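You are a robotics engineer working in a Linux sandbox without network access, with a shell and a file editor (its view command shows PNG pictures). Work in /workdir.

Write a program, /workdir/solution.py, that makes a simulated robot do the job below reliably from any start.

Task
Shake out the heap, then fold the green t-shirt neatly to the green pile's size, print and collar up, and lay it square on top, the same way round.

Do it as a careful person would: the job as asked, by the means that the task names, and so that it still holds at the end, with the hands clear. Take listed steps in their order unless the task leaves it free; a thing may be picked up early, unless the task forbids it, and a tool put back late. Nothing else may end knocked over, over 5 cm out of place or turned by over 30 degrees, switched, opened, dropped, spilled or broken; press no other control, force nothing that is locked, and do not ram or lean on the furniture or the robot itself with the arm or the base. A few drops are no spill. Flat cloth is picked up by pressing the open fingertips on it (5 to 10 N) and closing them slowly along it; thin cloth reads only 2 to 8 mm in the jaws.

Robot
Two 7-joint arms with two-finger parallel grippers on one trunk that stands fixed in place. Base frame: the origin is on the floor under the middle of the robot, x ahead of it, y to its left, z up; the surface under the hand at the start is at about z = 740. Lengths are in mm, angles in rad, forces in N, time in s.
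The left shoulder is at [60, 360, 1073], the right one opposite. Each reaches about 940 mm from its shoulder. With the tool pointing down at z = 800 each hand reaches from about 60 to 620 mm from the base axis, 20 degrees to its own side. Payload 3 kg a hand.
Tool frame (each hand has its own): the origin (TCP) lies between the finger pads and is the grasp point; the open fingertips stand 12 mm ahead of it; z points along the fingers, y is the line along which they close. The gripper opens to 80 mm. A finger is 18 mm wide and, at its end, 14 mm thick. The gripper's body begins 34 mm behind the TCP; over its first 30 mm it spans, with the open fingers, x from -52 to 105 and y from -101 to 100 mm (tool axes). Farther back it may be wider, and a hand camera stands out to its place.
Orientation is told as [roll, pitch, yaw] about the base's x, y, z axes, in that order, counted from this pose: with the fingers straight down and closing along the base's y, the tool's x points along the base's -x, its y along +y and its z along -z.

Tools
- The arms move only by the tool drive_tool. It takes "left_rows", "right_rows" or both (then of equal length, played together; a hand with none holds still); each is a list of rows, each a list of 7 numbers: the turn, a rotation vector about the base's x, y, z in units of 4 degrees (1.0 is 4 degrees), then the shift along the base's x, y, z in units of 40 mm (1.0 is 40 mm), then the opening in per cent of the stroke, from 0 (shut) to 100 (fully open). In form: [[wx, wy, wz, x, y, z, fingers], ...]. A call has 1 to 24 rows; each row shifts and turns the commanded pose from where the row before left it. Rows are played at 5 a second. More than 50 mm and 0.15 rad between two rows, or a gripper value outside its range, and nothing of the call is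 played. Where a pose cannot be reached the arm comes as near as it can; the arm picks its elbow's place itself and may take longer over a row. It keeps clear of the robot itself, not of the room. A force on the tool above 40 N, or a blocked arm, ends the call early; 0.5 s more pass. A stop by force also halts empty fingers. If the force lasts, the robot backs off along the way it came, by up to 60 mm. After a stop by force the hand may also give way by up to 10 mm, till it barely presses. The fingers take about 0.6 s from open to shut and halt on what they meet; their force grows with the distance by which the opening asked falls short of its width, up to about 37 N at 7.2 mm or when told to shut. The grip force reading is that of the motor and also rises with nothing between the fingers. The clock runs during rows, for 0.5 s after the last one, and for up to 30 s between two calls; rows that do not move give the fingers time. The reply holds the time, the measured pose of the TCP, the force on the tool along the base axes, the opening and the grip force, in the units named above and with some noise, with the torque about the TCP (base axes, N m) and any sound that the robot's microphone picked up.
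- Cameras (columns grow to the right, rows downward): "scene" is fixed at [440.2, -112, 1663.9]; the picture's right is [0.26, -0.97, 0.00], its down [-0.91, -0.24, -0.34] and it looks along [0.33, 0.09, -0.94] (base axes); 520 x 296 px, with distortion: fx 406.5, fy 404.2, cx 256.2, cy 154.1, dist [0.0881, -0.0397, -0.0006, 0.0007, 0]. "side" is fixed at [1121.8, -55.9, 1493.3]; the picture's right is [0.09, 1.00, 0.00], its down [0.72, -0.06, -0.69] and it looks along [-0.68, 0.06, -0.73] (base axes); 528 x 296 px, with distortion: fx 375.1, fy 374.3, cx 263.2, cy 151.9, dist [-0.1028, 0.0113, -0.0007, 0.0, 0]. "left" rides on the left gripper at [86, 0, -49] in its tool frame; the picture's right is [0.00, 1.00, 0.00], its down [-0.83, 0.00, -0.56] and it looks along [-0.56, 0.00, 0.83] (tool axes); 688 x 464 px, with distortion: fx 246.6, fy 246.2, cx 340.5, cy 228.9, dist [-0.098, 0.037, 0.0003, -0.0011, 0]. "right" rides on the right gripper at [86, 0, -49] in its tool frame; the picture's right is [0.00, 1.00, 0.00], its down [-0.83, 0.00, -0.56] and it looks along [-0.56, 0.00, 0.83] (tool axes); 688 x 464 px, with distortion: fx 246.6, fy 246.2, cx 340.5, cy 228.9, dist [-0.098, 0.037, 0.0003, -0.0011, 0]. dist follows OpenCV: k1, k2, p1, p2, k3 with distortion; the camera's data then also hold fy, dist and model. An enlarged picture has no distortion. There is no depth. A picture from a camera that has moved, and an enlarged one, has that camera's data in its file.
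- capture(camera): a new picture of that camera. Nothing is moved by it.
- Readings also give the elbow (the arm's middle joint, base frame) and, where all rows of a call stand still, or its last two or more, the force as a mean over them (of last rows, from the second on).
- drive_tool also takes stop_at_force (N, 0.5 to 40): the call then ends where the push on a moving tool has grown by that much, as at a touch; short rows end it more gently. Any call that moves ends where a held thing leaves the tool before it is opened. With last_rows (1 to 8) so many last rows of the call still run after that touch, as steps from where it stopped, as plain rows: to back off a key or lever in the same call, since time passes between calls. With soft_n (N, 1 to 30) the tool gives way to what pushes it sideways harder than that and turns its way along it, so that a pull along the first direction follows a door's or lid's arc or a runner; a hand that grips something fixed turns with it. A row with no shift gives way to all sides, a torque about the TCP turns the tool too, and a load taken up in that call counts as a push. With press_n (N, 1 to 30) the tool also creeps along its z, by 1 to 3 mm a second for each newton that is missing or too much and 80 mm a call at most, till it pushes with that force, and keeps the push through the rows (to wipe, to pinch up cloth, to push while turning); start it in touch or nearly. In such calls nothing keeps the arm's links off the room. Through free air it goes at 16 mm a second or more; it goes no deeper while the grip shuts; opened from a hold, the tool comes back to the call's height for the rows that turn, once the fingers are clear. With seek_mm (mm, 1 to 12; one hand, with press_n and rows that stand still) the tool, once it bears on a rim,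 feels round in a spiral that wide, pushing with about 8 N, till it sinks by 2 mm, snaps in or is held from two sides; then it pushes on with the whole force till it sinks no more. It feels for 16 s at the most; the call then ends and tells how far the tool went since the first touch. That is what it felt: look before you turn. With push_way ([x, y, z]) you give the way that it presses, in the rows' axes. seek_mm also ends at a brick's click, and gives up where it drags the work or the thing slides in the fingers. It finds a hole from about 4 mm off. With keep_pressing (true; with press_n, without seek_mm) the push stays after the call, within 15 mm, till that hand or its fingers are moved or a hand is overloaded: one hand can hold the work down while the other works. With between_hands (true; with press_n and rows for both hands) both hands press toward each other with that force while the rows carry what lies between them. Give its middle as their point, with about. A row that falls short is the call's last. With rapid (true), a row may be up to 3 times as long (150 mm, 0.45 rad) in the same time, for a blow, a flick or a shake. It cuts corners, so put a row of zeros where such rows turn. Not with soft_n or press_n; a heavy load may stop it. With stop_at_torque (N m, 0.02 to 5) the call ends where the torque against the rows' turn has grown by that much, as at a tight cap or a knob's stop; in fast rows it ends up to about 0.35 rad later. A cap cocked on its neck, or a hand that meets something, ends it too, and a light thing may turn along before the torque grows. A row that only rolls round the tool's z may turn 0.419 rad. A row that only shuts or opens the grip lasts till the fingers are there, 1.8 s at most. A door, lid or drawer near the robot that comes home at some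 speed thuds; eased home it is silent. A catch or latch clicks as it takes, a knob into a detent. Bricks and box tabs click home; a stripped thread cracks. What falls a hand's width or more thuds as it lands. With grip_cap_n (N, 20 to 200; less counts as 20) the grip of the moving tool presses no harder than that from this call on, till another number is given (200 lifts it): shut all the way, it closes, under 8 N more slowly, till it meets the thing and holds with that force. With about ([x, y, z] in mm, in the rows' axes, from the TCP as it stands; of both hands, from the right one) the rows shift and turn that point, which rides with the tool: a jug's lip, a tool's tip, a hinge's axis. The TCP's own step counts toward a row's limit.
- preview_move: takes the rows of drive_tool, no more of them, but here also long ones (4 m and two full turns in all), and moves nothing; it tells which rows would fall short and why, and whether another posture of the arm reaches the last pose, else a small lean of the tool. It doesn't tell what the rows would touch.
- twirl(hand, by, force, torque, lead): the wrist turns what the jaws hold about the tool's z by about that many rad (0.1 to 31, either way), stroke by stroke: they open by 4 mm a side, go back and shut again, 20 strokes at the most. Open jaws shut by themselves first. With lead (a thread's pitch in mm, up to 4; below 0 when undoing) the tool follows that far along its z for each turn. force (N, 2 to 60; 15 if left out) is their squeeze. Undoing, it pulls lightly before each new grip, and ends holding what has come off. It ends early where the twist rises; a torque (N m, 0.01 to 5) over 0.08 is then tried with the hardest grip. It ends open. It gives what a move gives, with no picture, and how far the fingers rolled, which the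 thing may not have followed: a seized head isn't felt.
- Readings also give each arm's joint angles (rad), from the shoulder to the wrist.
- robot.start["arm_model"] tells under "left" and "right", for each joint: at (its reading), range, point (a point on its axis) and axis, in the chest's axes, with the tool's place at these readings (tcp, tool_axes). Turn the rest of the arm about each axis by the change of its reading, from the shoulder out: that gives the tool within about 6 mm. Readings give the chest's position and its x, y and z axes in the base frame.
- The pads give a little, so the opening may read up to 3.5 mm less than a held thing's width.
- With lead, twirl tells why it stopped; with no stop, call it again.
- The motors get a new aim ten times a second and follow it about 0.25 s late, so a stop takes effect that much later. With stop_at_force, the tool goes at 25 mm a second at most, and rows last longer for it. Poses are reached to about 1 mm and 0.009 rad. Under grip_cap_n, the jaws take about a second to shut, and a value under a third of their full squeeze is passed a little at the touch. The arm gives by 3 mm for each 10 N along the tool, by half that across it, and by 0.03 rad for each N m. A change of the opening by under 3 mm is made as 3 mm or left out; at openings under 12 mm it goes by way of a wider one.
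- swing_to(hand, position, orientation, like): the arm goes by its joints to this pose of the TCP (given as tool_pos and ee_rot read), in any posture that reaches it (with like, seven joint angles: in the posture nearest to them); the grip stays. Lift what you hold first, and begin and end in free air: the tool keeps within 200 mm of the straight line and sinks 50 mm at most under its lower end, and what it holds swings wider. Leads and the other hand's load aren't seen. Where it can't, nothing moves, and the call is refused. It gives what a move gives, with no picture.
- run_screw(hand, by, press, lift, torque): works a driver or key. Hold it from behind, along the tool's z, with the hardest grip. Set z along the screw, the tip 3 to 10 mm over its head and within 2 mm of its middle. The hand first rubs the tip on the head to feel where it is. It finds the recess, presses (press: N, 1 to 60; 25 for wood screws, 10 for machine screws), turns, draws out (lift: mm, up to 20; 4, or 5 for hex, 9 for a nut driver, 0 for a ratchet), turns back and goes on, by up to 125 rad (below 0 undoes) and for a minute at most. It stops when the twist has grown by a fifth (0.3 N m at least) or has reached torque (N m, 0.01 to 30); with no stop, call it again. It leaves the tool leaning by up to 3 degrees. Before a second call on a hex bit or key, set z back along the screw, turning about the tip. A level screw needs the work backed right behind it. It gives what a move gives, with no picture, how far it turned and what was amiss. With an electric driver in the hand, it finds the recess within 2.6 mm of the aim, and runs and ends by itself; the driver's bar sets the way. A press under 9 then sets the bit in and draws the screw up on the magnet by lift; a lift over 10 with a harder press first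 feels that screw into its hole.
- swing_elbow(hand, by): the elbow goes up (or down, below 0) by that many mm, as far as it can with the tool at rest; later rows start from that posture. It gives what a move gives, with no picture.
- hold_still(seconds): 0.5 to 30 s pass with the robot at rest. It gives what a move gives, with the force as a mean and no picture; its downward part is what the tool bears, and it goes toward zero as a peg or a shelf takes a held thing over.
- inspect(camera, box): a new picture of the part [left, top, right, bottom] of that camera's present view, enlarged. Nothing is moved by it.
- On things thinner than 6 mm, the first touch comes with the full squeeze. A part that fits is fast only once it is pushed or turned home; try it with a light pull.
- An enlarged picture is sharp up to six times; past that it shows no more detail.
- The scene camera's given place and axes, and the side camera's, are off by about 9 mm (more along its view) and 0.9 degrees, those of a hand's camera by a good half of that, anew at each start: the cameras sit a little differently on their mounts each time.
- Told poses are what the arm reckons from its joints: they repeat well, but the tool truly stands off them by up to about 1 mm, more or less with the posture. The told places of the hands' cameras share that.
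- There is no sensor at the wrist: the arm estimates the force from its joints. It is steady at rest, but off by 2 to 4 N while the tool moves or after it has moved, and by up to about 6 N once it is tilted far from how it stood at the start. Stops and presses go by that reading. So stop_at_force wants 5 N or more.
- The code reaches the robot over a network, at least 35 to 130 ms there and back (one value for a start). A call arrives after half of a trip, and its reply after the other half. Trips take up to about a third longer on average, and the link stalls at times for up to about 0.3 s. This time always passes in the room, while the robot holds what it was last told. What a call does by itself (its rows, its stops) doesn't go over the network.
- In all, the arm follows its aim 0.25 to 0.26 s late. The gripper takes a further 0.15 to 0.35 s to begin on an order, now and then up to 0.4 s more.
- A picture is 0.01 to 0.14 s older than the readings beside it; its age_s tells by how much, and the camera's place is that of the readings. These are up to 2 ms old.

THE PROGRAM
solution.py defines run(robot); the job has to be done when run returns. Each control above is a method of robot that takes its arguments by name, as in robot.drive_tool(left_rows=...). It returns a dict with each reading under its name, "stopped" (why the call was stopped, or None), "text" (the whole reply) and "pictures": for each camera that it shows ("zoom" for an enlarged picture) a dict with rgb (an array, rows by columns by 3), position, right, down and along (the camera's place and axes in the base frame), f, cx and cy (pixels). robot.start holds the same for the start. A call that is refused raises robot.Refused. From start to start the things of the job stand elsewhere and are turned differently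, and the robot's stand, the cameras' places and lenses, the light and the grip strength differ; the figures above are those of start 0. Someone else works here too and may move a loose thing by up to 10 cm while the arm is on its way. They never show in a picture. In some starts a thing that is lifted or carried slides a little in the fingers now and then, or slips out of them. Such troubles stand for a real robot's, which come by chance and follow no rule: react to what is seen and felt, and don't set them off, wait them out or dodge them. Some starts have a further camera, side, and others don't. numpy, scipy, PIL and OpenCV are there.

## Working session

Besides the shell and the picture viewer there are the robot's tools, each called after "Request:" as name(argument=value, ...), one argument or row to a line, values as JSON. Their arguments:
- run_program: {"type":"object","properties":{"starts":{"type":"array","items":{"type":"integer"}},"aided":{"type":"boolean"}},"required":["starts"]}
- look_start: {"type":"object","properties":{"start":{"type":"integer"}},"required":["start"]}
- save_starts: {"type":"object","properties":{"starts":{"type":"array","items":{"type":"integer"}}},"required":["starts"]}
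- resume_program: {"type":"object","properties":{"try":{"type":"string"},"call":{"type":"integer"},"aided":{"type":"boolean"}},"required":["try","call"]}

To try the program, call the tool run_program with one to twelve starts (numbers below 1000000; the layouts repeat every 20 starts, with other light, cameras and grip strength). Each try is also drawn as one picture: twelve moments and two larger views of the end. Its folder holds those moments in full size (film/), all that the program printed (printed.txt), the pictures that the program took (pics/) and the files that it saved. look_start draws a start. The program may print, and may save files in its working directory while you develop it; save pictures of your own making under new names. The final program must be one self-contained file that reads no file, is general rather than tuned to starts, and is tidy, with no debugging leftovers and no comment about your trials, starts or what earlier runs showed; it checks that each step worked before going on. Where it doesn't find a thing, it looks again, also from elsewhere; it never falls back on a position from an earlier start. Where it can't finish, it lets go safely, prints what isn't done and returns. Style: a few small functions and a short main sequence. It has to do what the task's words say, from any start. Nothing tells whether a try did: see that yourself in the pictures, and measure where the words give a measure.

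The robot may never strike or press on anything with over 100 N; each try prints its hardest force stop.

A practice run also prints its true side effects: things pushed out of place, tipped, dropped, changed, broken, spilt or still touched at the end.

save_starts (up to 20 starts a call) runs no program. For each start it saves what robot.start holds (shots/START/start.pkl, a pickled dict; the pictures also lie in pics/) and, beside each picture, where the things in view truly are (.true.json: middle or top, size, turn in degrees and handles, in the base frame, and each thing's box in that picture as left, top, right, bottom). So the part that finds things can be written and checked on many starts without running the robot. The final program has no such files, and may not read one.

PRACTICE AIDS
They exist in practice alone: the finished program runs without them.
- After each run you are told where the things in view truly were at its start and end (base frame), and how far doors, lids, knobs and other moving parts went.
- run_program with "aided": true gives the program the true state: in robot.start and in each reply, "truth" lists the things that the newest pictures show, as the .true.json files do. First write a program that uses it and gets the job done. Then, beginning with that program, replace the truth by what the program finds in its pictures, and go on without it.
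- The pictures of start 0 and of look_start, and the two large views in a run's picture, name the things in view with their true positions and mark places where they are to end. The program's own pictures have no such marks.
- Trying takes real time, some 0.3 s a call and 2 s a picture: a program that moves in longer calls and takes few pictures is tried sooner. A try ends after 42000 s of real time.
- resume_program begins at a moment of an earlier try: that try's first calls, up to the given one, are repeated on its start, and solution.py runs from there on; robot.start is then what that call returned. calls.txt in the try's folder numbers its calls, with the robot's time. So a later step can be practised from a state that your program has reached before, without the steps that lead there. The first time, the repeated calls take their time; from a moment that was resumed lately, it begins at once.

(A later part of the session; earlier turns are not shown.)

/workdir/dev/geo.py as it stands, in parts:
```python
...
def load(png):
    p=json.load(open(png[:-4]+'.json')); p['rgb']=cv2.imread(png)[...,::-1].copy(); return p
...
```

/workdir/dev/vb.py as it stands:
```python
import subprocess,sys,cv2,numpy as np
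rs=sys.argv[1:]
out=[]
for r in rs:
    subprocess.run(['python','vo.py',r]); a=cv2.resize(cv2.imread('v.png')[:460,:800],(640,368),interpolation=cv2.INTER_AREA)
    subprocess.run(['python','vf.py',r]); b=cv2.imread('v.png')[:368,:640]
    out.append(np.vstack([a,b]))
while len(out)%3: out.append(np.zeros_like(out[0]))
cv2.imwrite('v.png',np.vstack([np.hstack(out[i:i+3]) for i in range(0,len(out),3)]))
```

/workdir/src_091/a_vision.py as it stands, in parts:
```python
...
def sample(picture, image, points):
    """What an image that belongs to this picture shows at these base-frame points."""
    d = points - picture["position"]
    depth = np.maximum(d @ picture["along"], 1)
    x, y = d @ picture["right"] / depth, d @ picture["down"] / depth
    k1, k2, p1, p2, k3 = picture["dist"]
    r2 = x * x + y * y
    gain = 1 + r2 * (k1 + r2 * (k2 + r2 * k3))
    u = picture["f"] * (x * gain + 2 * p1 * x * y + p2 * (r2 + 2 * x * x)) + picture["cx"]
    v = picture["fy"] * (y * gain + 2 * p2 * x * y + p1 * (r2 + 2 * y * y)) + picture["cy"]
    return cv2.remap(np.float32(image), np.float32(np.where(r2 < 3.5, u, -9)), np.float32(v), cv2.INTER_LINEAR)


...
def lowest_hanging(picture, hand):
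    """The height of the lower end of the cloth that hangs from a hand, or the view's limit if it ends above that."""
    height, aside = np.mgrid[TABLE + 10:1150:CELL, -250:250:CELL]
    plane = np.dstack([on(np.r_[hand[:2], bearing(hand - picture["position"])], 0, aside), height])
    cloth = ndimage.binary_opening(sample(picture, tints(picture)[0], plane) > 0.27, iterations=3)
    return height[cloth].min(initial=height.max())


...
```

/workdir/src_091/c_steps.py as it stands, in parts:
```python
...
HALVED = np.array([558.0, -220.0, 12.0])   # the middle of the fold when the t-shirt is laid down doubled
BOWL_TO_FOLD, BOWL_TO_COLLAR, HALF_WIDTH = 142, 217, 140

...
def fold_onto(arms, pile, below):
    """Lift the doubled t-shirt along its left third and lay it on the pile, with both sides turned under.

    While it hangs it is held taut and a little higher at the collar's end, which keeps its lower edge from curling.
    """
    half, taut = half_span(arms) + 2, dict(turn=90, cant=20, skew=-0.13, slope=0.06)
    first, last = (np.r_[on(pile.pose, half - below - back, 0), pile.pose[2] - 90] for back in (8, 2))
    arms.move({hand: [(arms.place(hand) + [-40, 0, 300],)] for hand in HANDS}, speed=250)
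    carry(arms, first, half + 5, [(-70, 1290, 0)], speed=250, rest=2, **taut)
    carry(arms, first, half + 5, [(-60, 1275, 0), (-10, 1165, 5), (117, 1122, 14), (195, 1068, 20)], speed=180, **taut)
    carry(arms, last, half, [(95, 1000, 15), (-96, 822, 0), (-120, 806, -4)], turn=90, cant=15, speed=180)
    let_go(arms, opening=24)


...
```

Request:
run_program(
  starts=[300,301,303,305,317,319],
)

```text
start 300: the program ran to its end; ended at 295 s after 152 calls; force stops 0; side effects: none; picture: runs/091_start300/film.png
truly, at the start (base frame, mm): green t-shirt middle [698.0, -233.0, 784.0], its own corners (two of the hem, then the upper outer ends) [[792.0, -225.0, 743.0], [688.0, -251.0, 742.0], [779.0, -108.0, 752.0], [767.0, -292.0, 741.0]], the middle of its top edge [589.0, -201.0, 744.0], 12% lying open
truly, at the end (base frame, mm): green t-shirt middle [821.0, 257.0, 790.0], its own corners (two of the hem, then the upper outer ends) [[929.0, 315.0, 781.0], [944.0, 253.0, 789.0], [868.0, 328.0, 780.0], [893.0, 225.0, 789.0]], the middle of its top edge [1006.0, 310.0, 781.0], 30% lying open

start 301: the program ran to its end; ended at 280 s after 149 calls; force stops 0; side effects: none; picture: runs/091_start301/film.png
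truly, at the start (base frame, mm): green t-shirt middle [698.0, -233.0, 784.0], its own corners (two of the hem, then the upper outer ends) [[792.0, -225.0, 743.0], [688.0, -251.0, 742.0], [779.0, -108.0, 752.0], [767.0, -292.0, 741.0]], the middle of its top edge [589.0, -201.0, 744.0], 12% lying open; folded green t-shirt middle [781.0, 319.0, 769.0], turned -96.0 degrees; folded green t-shirt middle [785.0, 306.0, 749.0], turned -98.0 degrees
truly, at the end (base frame, mm): green t-shirt middle [775.0, 319.0, 790.0], its own corners (two of the hem, then the upper outer ends) [[905.0, 349.0, 781.0], [916.0, 290.0, 788.0], [820.0, 376.0, 780.0], [842.0, 281.0, 787.0]], the middle of its top edge [960.0, 338.0, 781.0], 29% lying open

start 303: the program ran to its end; ended at 314 s after 162 calls; force stops 0; side effects: none; picture: runs/091_start303/film.png
truly, at the start (base frame, mm): green t-shirt middle [698.0, -233.0, 784.0], its own corners (two of the hem, then the upper outer ends) [[792.0, -225.0, 743.0], [688.0, -251.0, 742.0], [779.0, -108.0, 752.0], [767.0, -292.0, 741.0]], the middle of its top edge [589.0, -201.0, 744.0], 12% lying open; folded green t-shirt middle [804.0, 323.0, 769.0], turned -96.0 degrees
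truly, at the end (base frame, mm): green t-shirt middle [792.0, 326.0, 790.0], its own corners (two of the hem, then the upper outer ends) [[903.0, 351.0, 781.0], [934.0, 275.0, 787.0], [841.0, 391.0, 780.0], [865.0, 281.0, 788.0]], the middle of its top edge [984.0, 342.0, 781.0], 30% lying open

start 305: the program ran to its end; ended at 294 s after 150 calls; force stops 0; side effects: none; picture: runs/091_start305/film.png
truly, at the start (base frame, mm): green t-shirt middle [698.0, -233.0, 784.0], its own corners (two of the hem, then the upper outer ends) [[792.0, -225.0, 743.0], [688.0, -251.0, 742.0], [779.0, -108.0, 752.0], [767.0, -292.0, 741.0]], the middle of its top edge [589.0, -201.0, 744.0], 12% lying open
truly, at the end (base frame, mm): green t-shirt middle [838.0, 289.0, 790.0], its own corners (two of the hem, then the upper outer ends) [[948.0, 309.0, 781.0], [982.0, 228.0, 784.0], [899.0, 336.0, 780.0], [891.0, 235.0, 786.0]], the middle of its top edge [1034.0, 289.0, 781.0], 29% lying open

start 317: the program ran to its end; ended at 293 s after 150 calls; force stops 0; side effects: none; picture: runs/091_start317/film.png
truly, at the start (base frame, mm): green t-shirt middle [682.0, -187.0, 784.0], its own corners (two of the hem, then the upper outer ends) [[588.0, -195.0, 743.0], [692.0, -169.0, 742.0], [601.0, -313.0, 752.0], [613.0, -128.0, 741.0]], the middle of its top edge [791.0, -219.0, 744.0], 12% lying open; folded green t-shirt middle [782.0, 291.0, 769.0], turned -92.0 degrees; folded green t-shirt middle [787.0, 280.0, 749.0], turned -95.0 degrees
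truly, at the end (base frame, mm): green t-shirt middle [770.0, 295.0, 790.0], its own corners (two of the hem, then the upper outer ends) [[898.0, 359.0, 781.0], [908.0, 292.0, 780.0], [830.0, 355.0, 780.0], [828.0, 250.0, 789.0]], the middle of its top edge [949.0, 330.0, 781.0], 29% lying open

start 319: the program ran to its end; ended at 323 s after 165 calls; force stops 0; side effects: none; picture: runs/091_start319/film.png
truly, at the start (base frame, mm): green t-shirt middle [698.0, -233.0, 784.0], its own corners (two of the hem, then the upper outer ends) [[792.0, -225.0, 743.0], [688.0, -251.0, 742.0], [779.0, -108.0, 752.0], [767.0, -292.0, 741.0]], the middle of its top edge [589.0, -201.0, 744.0], 12% lying open; folded green t-shirt middle [710.0, 288.0, 769.0], turned -89.0 degrees; folded green t-shirt middle [716.0, 281.0, 749.0], turned -92.0 degrees
truly, at the end (base frame, mm): green t-shirt middle [699.0, 293.0, 789.0], its own corners (two of the hem, then the upper outer ends) [[803.0, 357.0, 782.0], [827.0, 295.0, 784.0], [759.0, 366.0, 780.0], [747.0, 270.0, 788.0]], the middle of its top edge [888.0, 345.0, 781.0], 30% lying open
fold: stopped in row 1 (right hand): the held thing left the tool; the commanded pose is now the measured one
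```

```bash
cd /workdir/dev && cat ../runs/091*/printed.txt | head; python me.py 091; python vb.py $(cd ../runs; ls -d 091*)
```

```text
fold: stopped in row 1 (right hand): the held thing left the tool; the commanded pose is now the measured one
091_start300  pile [591 324  79] top [-25   7   3] bare [ 172  151  151 -186 -188  145 -151] fold [ 194  179  179 -195 -186  151 -147] halved [ 219 -155 -156 -158  137   11]
091_start301  pile [585 321  81] top [-30   5   3] bare [ 171  151  150 -185 -207  146 -148] fold [ 193  173  171 -189 -182  151 -146] halved [ 217 -149 -148 -147  137   13]
091_start303  pile [594 324  80] top [-27   0   2] bare [ 167  147  146 -183 -184  142 -152] fold [ 191  168  168 -190 -180  144 -151] halved [ 225 -155 -155 -153  140   10]
091_start305  pile [593 321  80] top [-28   5   3] bare [ 166  146  146 -183 -184  142 -146] fold [ 188  169  172 -193 -178  142 -145] halved [ 216 -151 -148 -146  133   11]
091_start317  pile [596 322  78] top [-34   4   3] bare [ 169  148  148 -184 -185  143 -148] fold [ 183  162  165 -188 -179  144 -145] halved [ 216 -140 -144 -145  135   13]
091_start319  pile [581 314  82] top [-21  -1   4] bare [ 169  150  148 -185 -186  145 -150] fold [ 195  175  181 -194 -179  154 -147] halved [ 217 -152 -155 -158  139   12]
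```

View /workdir/dev/v.png

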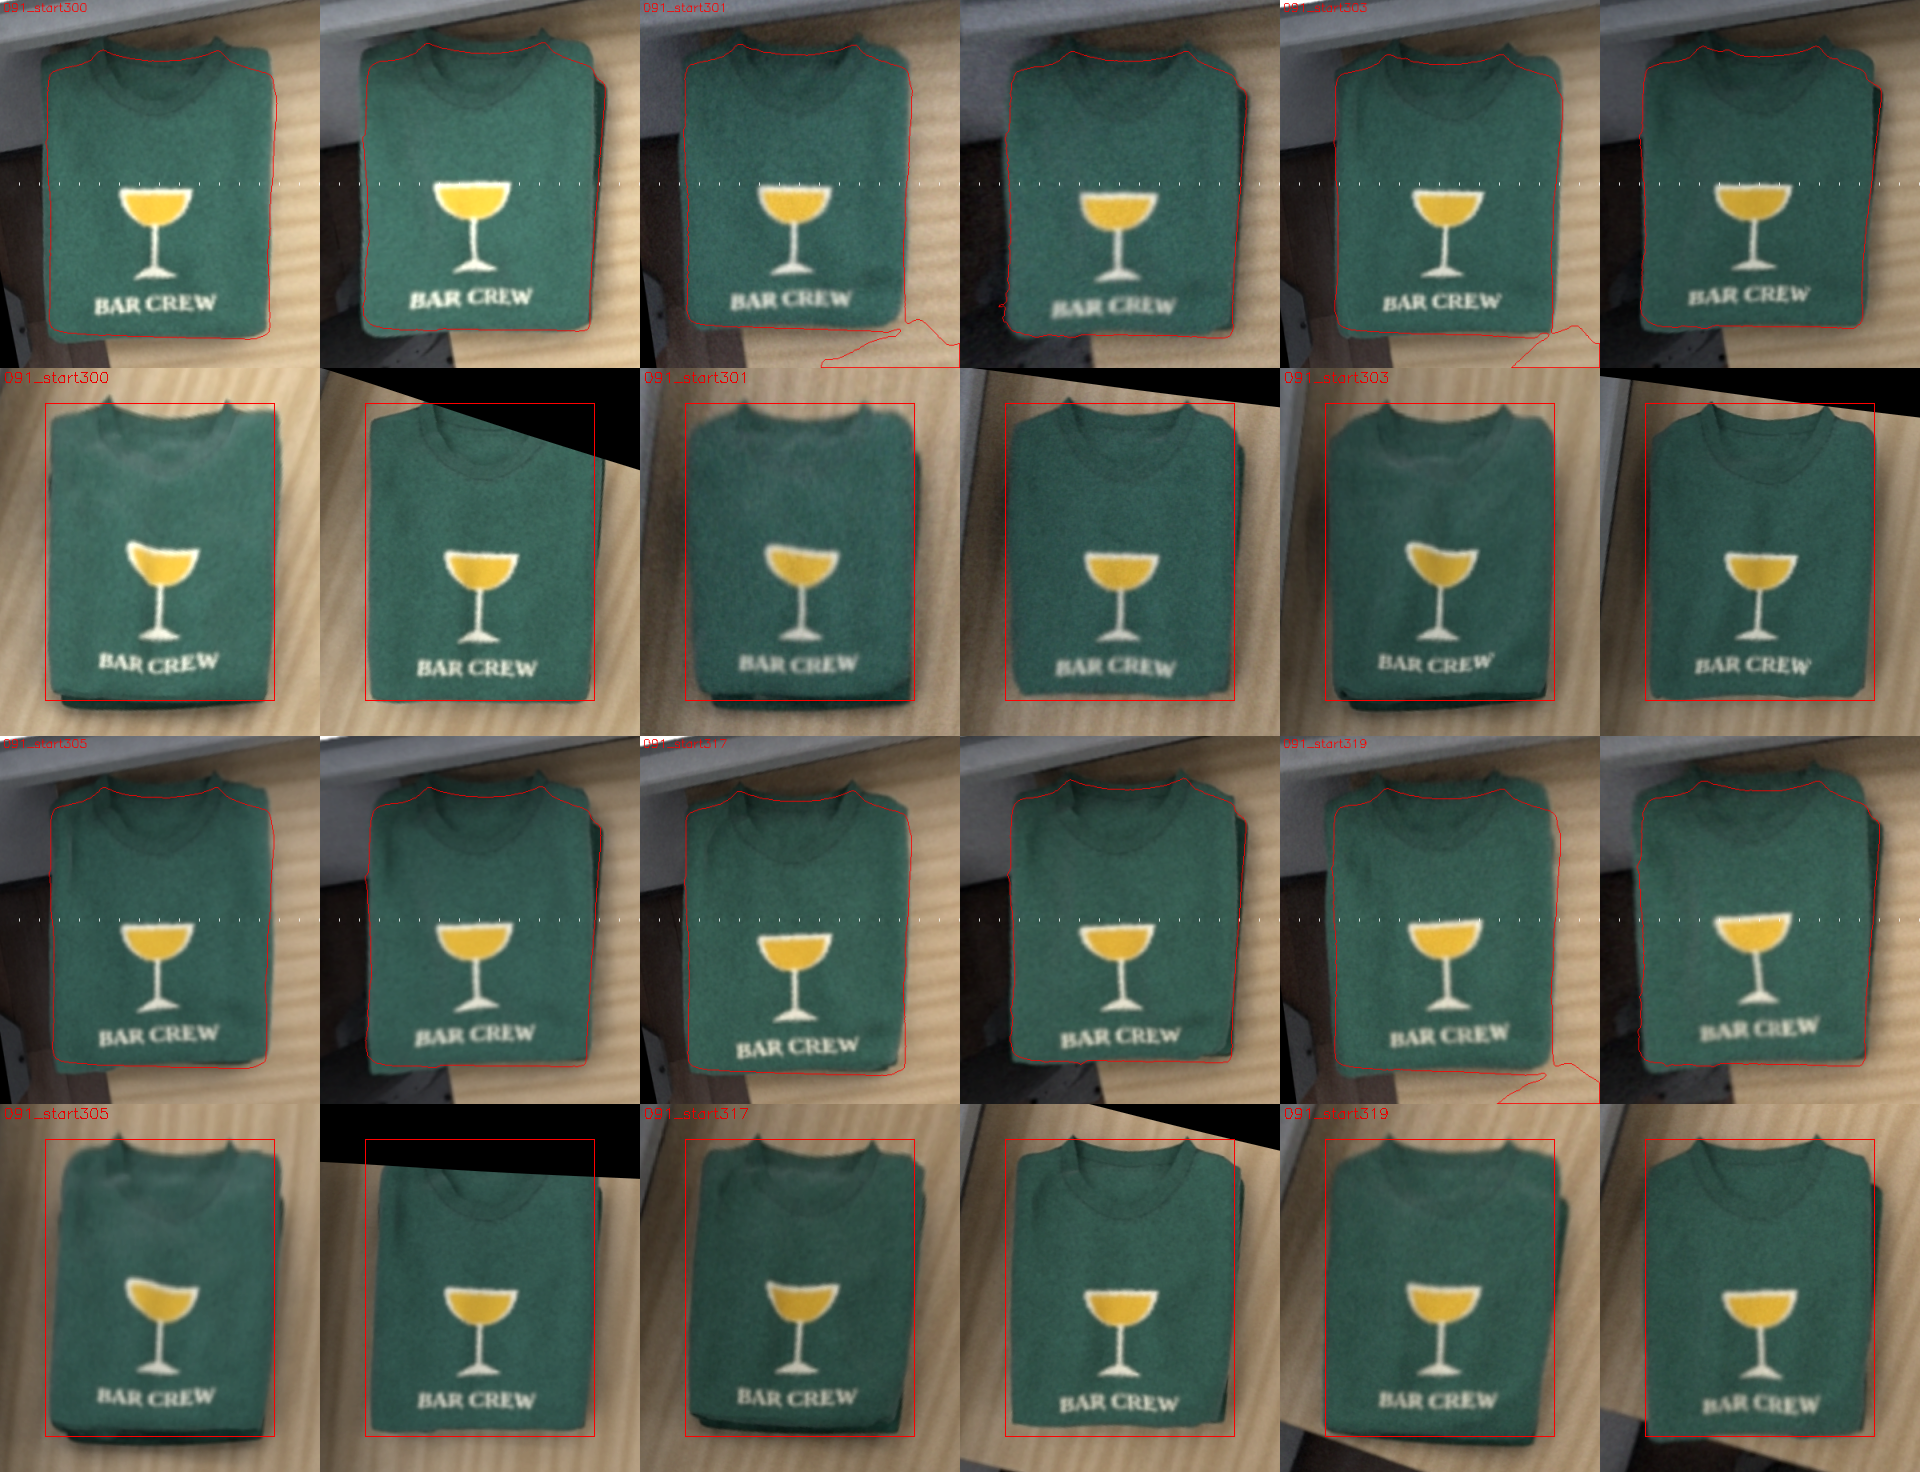

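```bash
cd /workdir && grep capture runs/091_start319/calls.txt | awk '{printf "%s@%d ", $1, $2}'; echo; sed -i 's/HALF_WIDTH = 142, 217, 140/HALF_WIDTH = 138, 217, 140/; s/for back in (8, 2)/for back in (10, 3)/' src/c_steps.py && bash dev/final.sh; rm -rf src_092; cp -r src src_092; diff solution.py runs/091_start319/solution.py
```

```text
2@1 4@4 18@37 20@40 33@66 35@70 38@73 40@76 42@79 52@99 54@100 57@106 68@128 72@133 74@135 89@172 91@175 104@206 106@209 109@213 111@216 131@259 133@262 136@265 138@268 151@298 153@301 162@317 164@320 
746 solution.py
0
571c571
< BOWL_TO_FOLD, BOWL_TO_COLLAR, HALF_WIDTH = 138, 217, 140
---
> BOWL_TO_FOLD, BOWL_TO_COLLAR, HALF_WIDTH = 142, 217, 140
635c635
<     first, last = (np.r_[on(pile.pose, half - below - back, 0), pile.pose[2] - 90] for back in (10, 3))
---
>     first, last = (np.r_[on(pile.pose, half - below - back, 0), pile.pose[2] - 90] for back in (8, 2))
```

Request:
run_program(
  starts=[402,404,407,409,413,418],
)

```text
start 402: the program ran to its end; ended at 285 s after 147 calls; force stops 0; side effects: none; picture: runs/092_start402/film.png
truly, at the start (base frame, mm): green t-shirt middle [698.0, -232.0, 784.0], its own corners (two of the hem, then the upper outer ends) [[792.0, -225.0, 743.0], [688.0, -251.0, 742.0], [779.0, -107.0, 752.0], [767.0, -292.0, 741.0]], the middle of its top edge [589.0, -201.0, 744.0], 12% lying open; folded green t-shirt middle [768.0, 250.0, 769.0], turned -72.0 degrees; folded green t-shirt middle [772.0, 243.0, 749.0], turned -75.0 degrees
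truly, at the end (base frame, mm): green t-shirt middle [765.0, 255.0, 791.0], its own corners (two of the hem, then the upper outer ends) [[857.0, 342.0, 783.0], [921.0, 283.0, 781.0], [805.0, 337.0, 780.0], [823.0, 233.0, 795.0]], the middle of its top edge [918.0, 359.0, 781.0], 29% lying open

start 404: the program ran to its end; ended at 276 s after 149 calls; force stops 0; side effects: none; picture: runs/092_start404/film.png
truly, at the start (base frame, mm): green t-shirt middle [682.0, -187.0, 784.0], its own corners (two of the hem, then the upper outer ends) [[588.0, -195.0, 743.0], [692.0, -169.0, 742.0], [601.0, -313.0, 752.0], [613.0, -128.0, 741.0]], the middle of its top edge [791.0, -219.0, 744.0], 12% lying open; folded green t-shirt middle [788.0, 292.0, 769.0], turned -103.0 degrees; folded green t-shirt middle [789.0, 286.0, 749.0], turned -105.0 degrees
truly, at the end (base frame, mm): green t-shirt middle [773.0, 303.0, 790.0], its own corners (two of the hem, then the upper outer ends) [[913.0, 345.0, 790.0], [904.0, 254.0, 781.0], [813.0, 357.0, 780.0], [832.0, 263.0, 785.0]], the middle of its top edge [957.0, 319.0, 781.0], 29% lying open

start 407: the program ran to its end; ended at 1066 s after 573 calls; force stops 0; side effects: staff tee on the floor; picture: runs/092_start407/film.png
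truly, at the start (base frame, mm): green t-shirt middle [682.0, -187.0, 784.0], its own corners (two of the hem, then the upper outer ends) [[588.0, -195.0, 743.0], [692.0, -169.0, 742.0], [601.0, -313.0, 752.0], [613.0, -128.0, 741.0]], the middle of its top edge [791.0, -219.0, 744.0], 12% lying open; folded green t-shirt middle [809.0, 296.0, 769.0], turned -93.0 degrees; folded green t-shirt middle [814.0, 283.0, 749.0], turned -96.0 degrees
truly, at the end (base frame, mm): green t-shirt middle [886.0, -467.0, 33.0], its own corners (two of the hem, then the upper outer ends) [[772.0, -359.0, 2.0], [854.0, -358.0, 2.0], [1010.0, -589.0, 1.0], [794.0, -384.0, 59.0]], the middle of its top edge [1022.0, -531.0, 17.0], 17% lying open
fold: the print does not show
fold: the print does not show
fold: the t-shirt is not in sight
fold: a pinch took no cloth
Not done: the t-shirt does not lie neatly folded on the pile.

start 409: the program ran to its end; ended at 288 s after 149 calls; force stops 0; side effects: none; picture: runs/092_start409/film.png
truly, at the start (base frame, mm): green t-shirt middle [682.0, -188.0, 784.0], its own corners (two of the hem, then the upper outer ends) [[588.0, -195.0, 743.0], [692.0, -169.0, 742.0], [601.0, -313.0, 752.0], [613.0, -128.0, 741.0]], the middle of its top edge [791.0, -219.0, 744.0], 12% lying open; folded green t-shirt middle [735.0, 323.0, 769.0], turned -97.0 degrees; folded green t-shirt middle [738.0, 312.0, 749.0], turned -100.0 degrees
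truly, at the end (base frame, mm): green t-shirt middle [718.0, 329.0, 790.0], its own corners (two of the hem, then the upper outer ends) [[857.0, 375.0, 781.0], [842.0, 297.0, 782.0], [774.0, 382.0, 780.0], [784.0, 285.0, 789.0]], the middle of its top edge [900.0, 354.0, 781.0], 29% lying open

start 413: the program ran to its end; ended at 276 s after 149 calls; force stops 0; side effects: none; picture: runs/092_start413/film.png
truly, at the start (base frame, mm): green t-shirt middle [682.0, -187.0, 784.0], its own corners (two of the hem, then the upper outer ends) [[588.0, -195.0, 743.0], [692.0, -169.0, 742.0], [601.0, -313.0, 752.0], [613.0, -128.0, 741.0]], the middle of its top edge [791.0, -219.0, 744.0], 12% lying open; folded green t-shirt middle [820.0, 330.0, 769.0], turned -79.0 degrees; folded green t-shirt middle [825.0, 330.0, 749.0], turned -82.0 degrees
truly, at the end (base frame, mm): green t-shirt middle [804.0, 339.0, 791.0], its own corners (two of the hem, then the upper outer ends) [[931.0, 409.0, 781.0], [959.0, 342.0, 780.0], [828.0, 410.0, 780.0], [870.0, 304.0, 788.0]], the middle of its top edge [972.0, 397.0, 781.0], 28% lying open

start 418: the program ran to its end; ended at 295 s after 148 calls; force stops 0; side effects: none; picture: runs/092_start418/film.png
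truly, at the start (base frame, mm): green t-shirt middle [698.0, -233.0, 784.0], its own corners (two of the hem, then the upper outer ends) [[792.0, -225.0, 743.0], [688.0, -251.0, 742.0], [779.0, -108.0, 752.0], [767.0, -292.0, 741.0]], the middle of its top edge [589.0, -201.0, 744.0], 12% lying open; folded green t-shirt middle [784.0, 341.0, 769.0], turned -97.0 degrees
truly, at the end (base frame, mm): green t-shirt middle [773.0, 358.0, 790.0], its own corners (two of the hem, then the upper outer ends) [[905.0, 398.0, 781.0], [916.0, 321.0, 781.0], [834.0, 409.0, 780.0], [820.0, 310.0, 789.0]], the middle of its top edge [958.0, 383.0, 781.0], 29% lying open
```

```bash
cd /workdir/dev && cat ../runs/092*/printed.txt | head; python me.py 092; python vb.py $(cd ../runs; ls -d 092*)
```

```text
fold: the print does not show
fold: the print does not show
fold: the t-shirt is not in sight
fold: a pinch took no cloth
Not done: the t-shirt does not lie neatly folded on the pile.
092_start402  pile [600 322  77] top [-25  -2   5] bare [ 166  145  145 -182 -183  141 -148] fold [ 195  168  175 -181 -174  144 -144] halved [ 217 -139 -140 -142  138   12]
092_start404  pile [601 326  75] top [-37   2   3] bare [ 168  147  147 -184 -185  142 -148] fold [ 179  160  154 -187 -189  149 -146] halved [ 216 -147 -147 -149  147   13]
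092_start407 ERR Trouble('the print does not show')
092_start409  pile [597 326  76] top [-34   4   4] bare [ 166  145  145 -183 -184  141 -146] fold [ 179  159  161 -193 -183  143 -145] halved [ 219 -141 -146 -148  140   12]
092_start413  pile [594 324  79] top [-37   0   1] bare [ 168  148  148 -184 -185  143 -149] fold [ 181  163  167 -185 -178  144 -146] halved [ 218 -145 -128 -135  146   10]
092_start418  pile [591 322  79] top [-34   7   3] bare [ 170  150  150 -185 -186  143 -149] fold [ 187  169  167 -190 -182  150 -147] halved [ 217 -139 -139 -143  134   12]
```

View /workdir/dev/v.png

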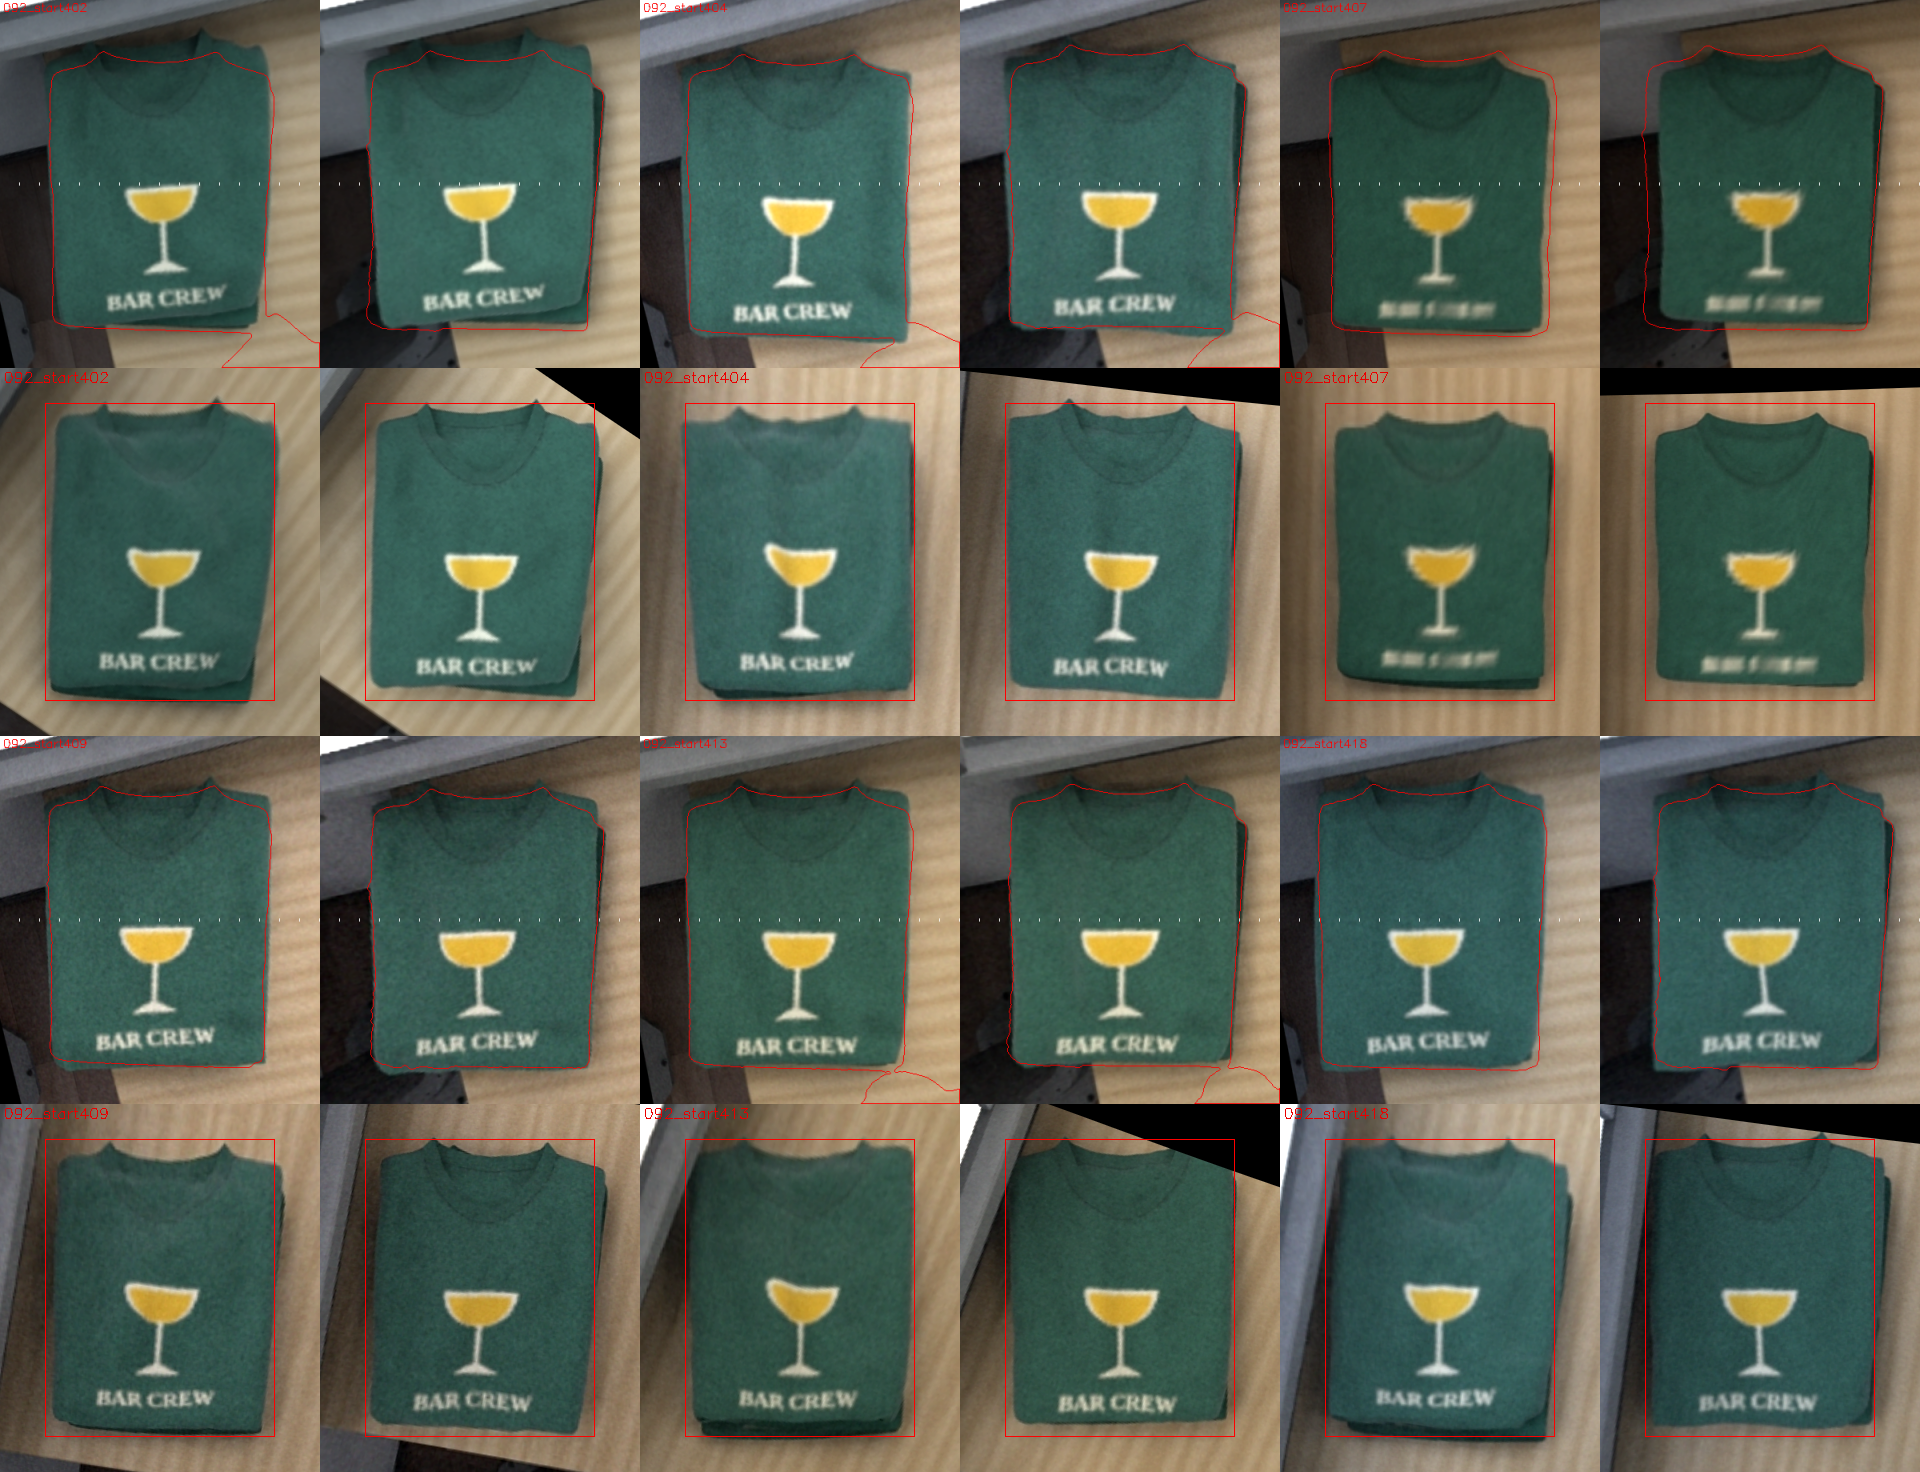

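```bash
cd /workdir/dev && cat > vt.py <<'EOF'
"""All hand-camera pictures of a try as small top-down views."""
import cv2,numpy as np,glob,sys,re
from t4 import *
r,a,b=sys.argv[1],int(sys.argv[2]),int(sys.argv[3])
ims=[]
X,Y=np.mgrid[1150:380:-3.4,420:-620:-3.4]
for f in sorted(glob.glob(f'../runs/{r}/pics/*_[lr]*.png')):
    n=int(f.split('/')[-1][:3])
    if not a<=n<=b: continue
    p=load(f); tag=f.split('/')[-1][:5]
    if p['along'][2]>-0.5:
        print(tag,'hang',1620-lowest_hanging(p,np.array([620,-80,1620.])),end='; '); continue
    if p['position'][0]>700 and abs(p['along'][0]+.3)<.1 or abs(p['position'][1]-300)<3 or abs(p['position'][1]-220)<3: continue
    im=np.uint8(sample(p,p['rgb'],np.dstack([X,Y,np.full(X.shape,743)])))[...,::-1].copy()
    cv2.putText(im,tag,(3,14),0,0.5,(0,0,180),2); ims.append(im)
while len(ims)%6: ims.append(ims[0]*0)
cv2.imwrite('v.png',np.uint8(np.clip(1.4*np.vstack([np.hstack(ims[i:i+6]) for i in range(0,len(ims),6)]),0,255)))
EOF
python vt.py 092_start407 1 999
```

```text
045_l hang 776.0; 047_l hang 766.0; 139_l hang 602.0; 141_l hang 602.0; 167_l hang 790.0; 169_l hang 754.0; 192_l hang 794.0; 194_l hang 796.0; 218_l hang 816.0; 220_l hang 814.0; 245_l hang 784.0; 247_l hang 772.0; 269_l hang 772.0; 271_l hang 790.0; 328_l hang 586.0; 330_l hang 590.0; 354_l hang 788.0; 356_l hang 778.0; 379_l hang 796.0; 381_l hang 804.0; 404_l hang 804.0; 406_l hang 800.0; 430_l hang 796.0; 432_l hang 782.0; 454_l hang 800.0; 456_l hang 800.0; 478_l hang 786.0; 481_l hang 798.0; 507_l hang 746.0; 509_l hang 746.0; 531_l hang 746.0; 533_l hang 748.0; 553_l hang 746.0; 555_l hang 744.0; 
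```

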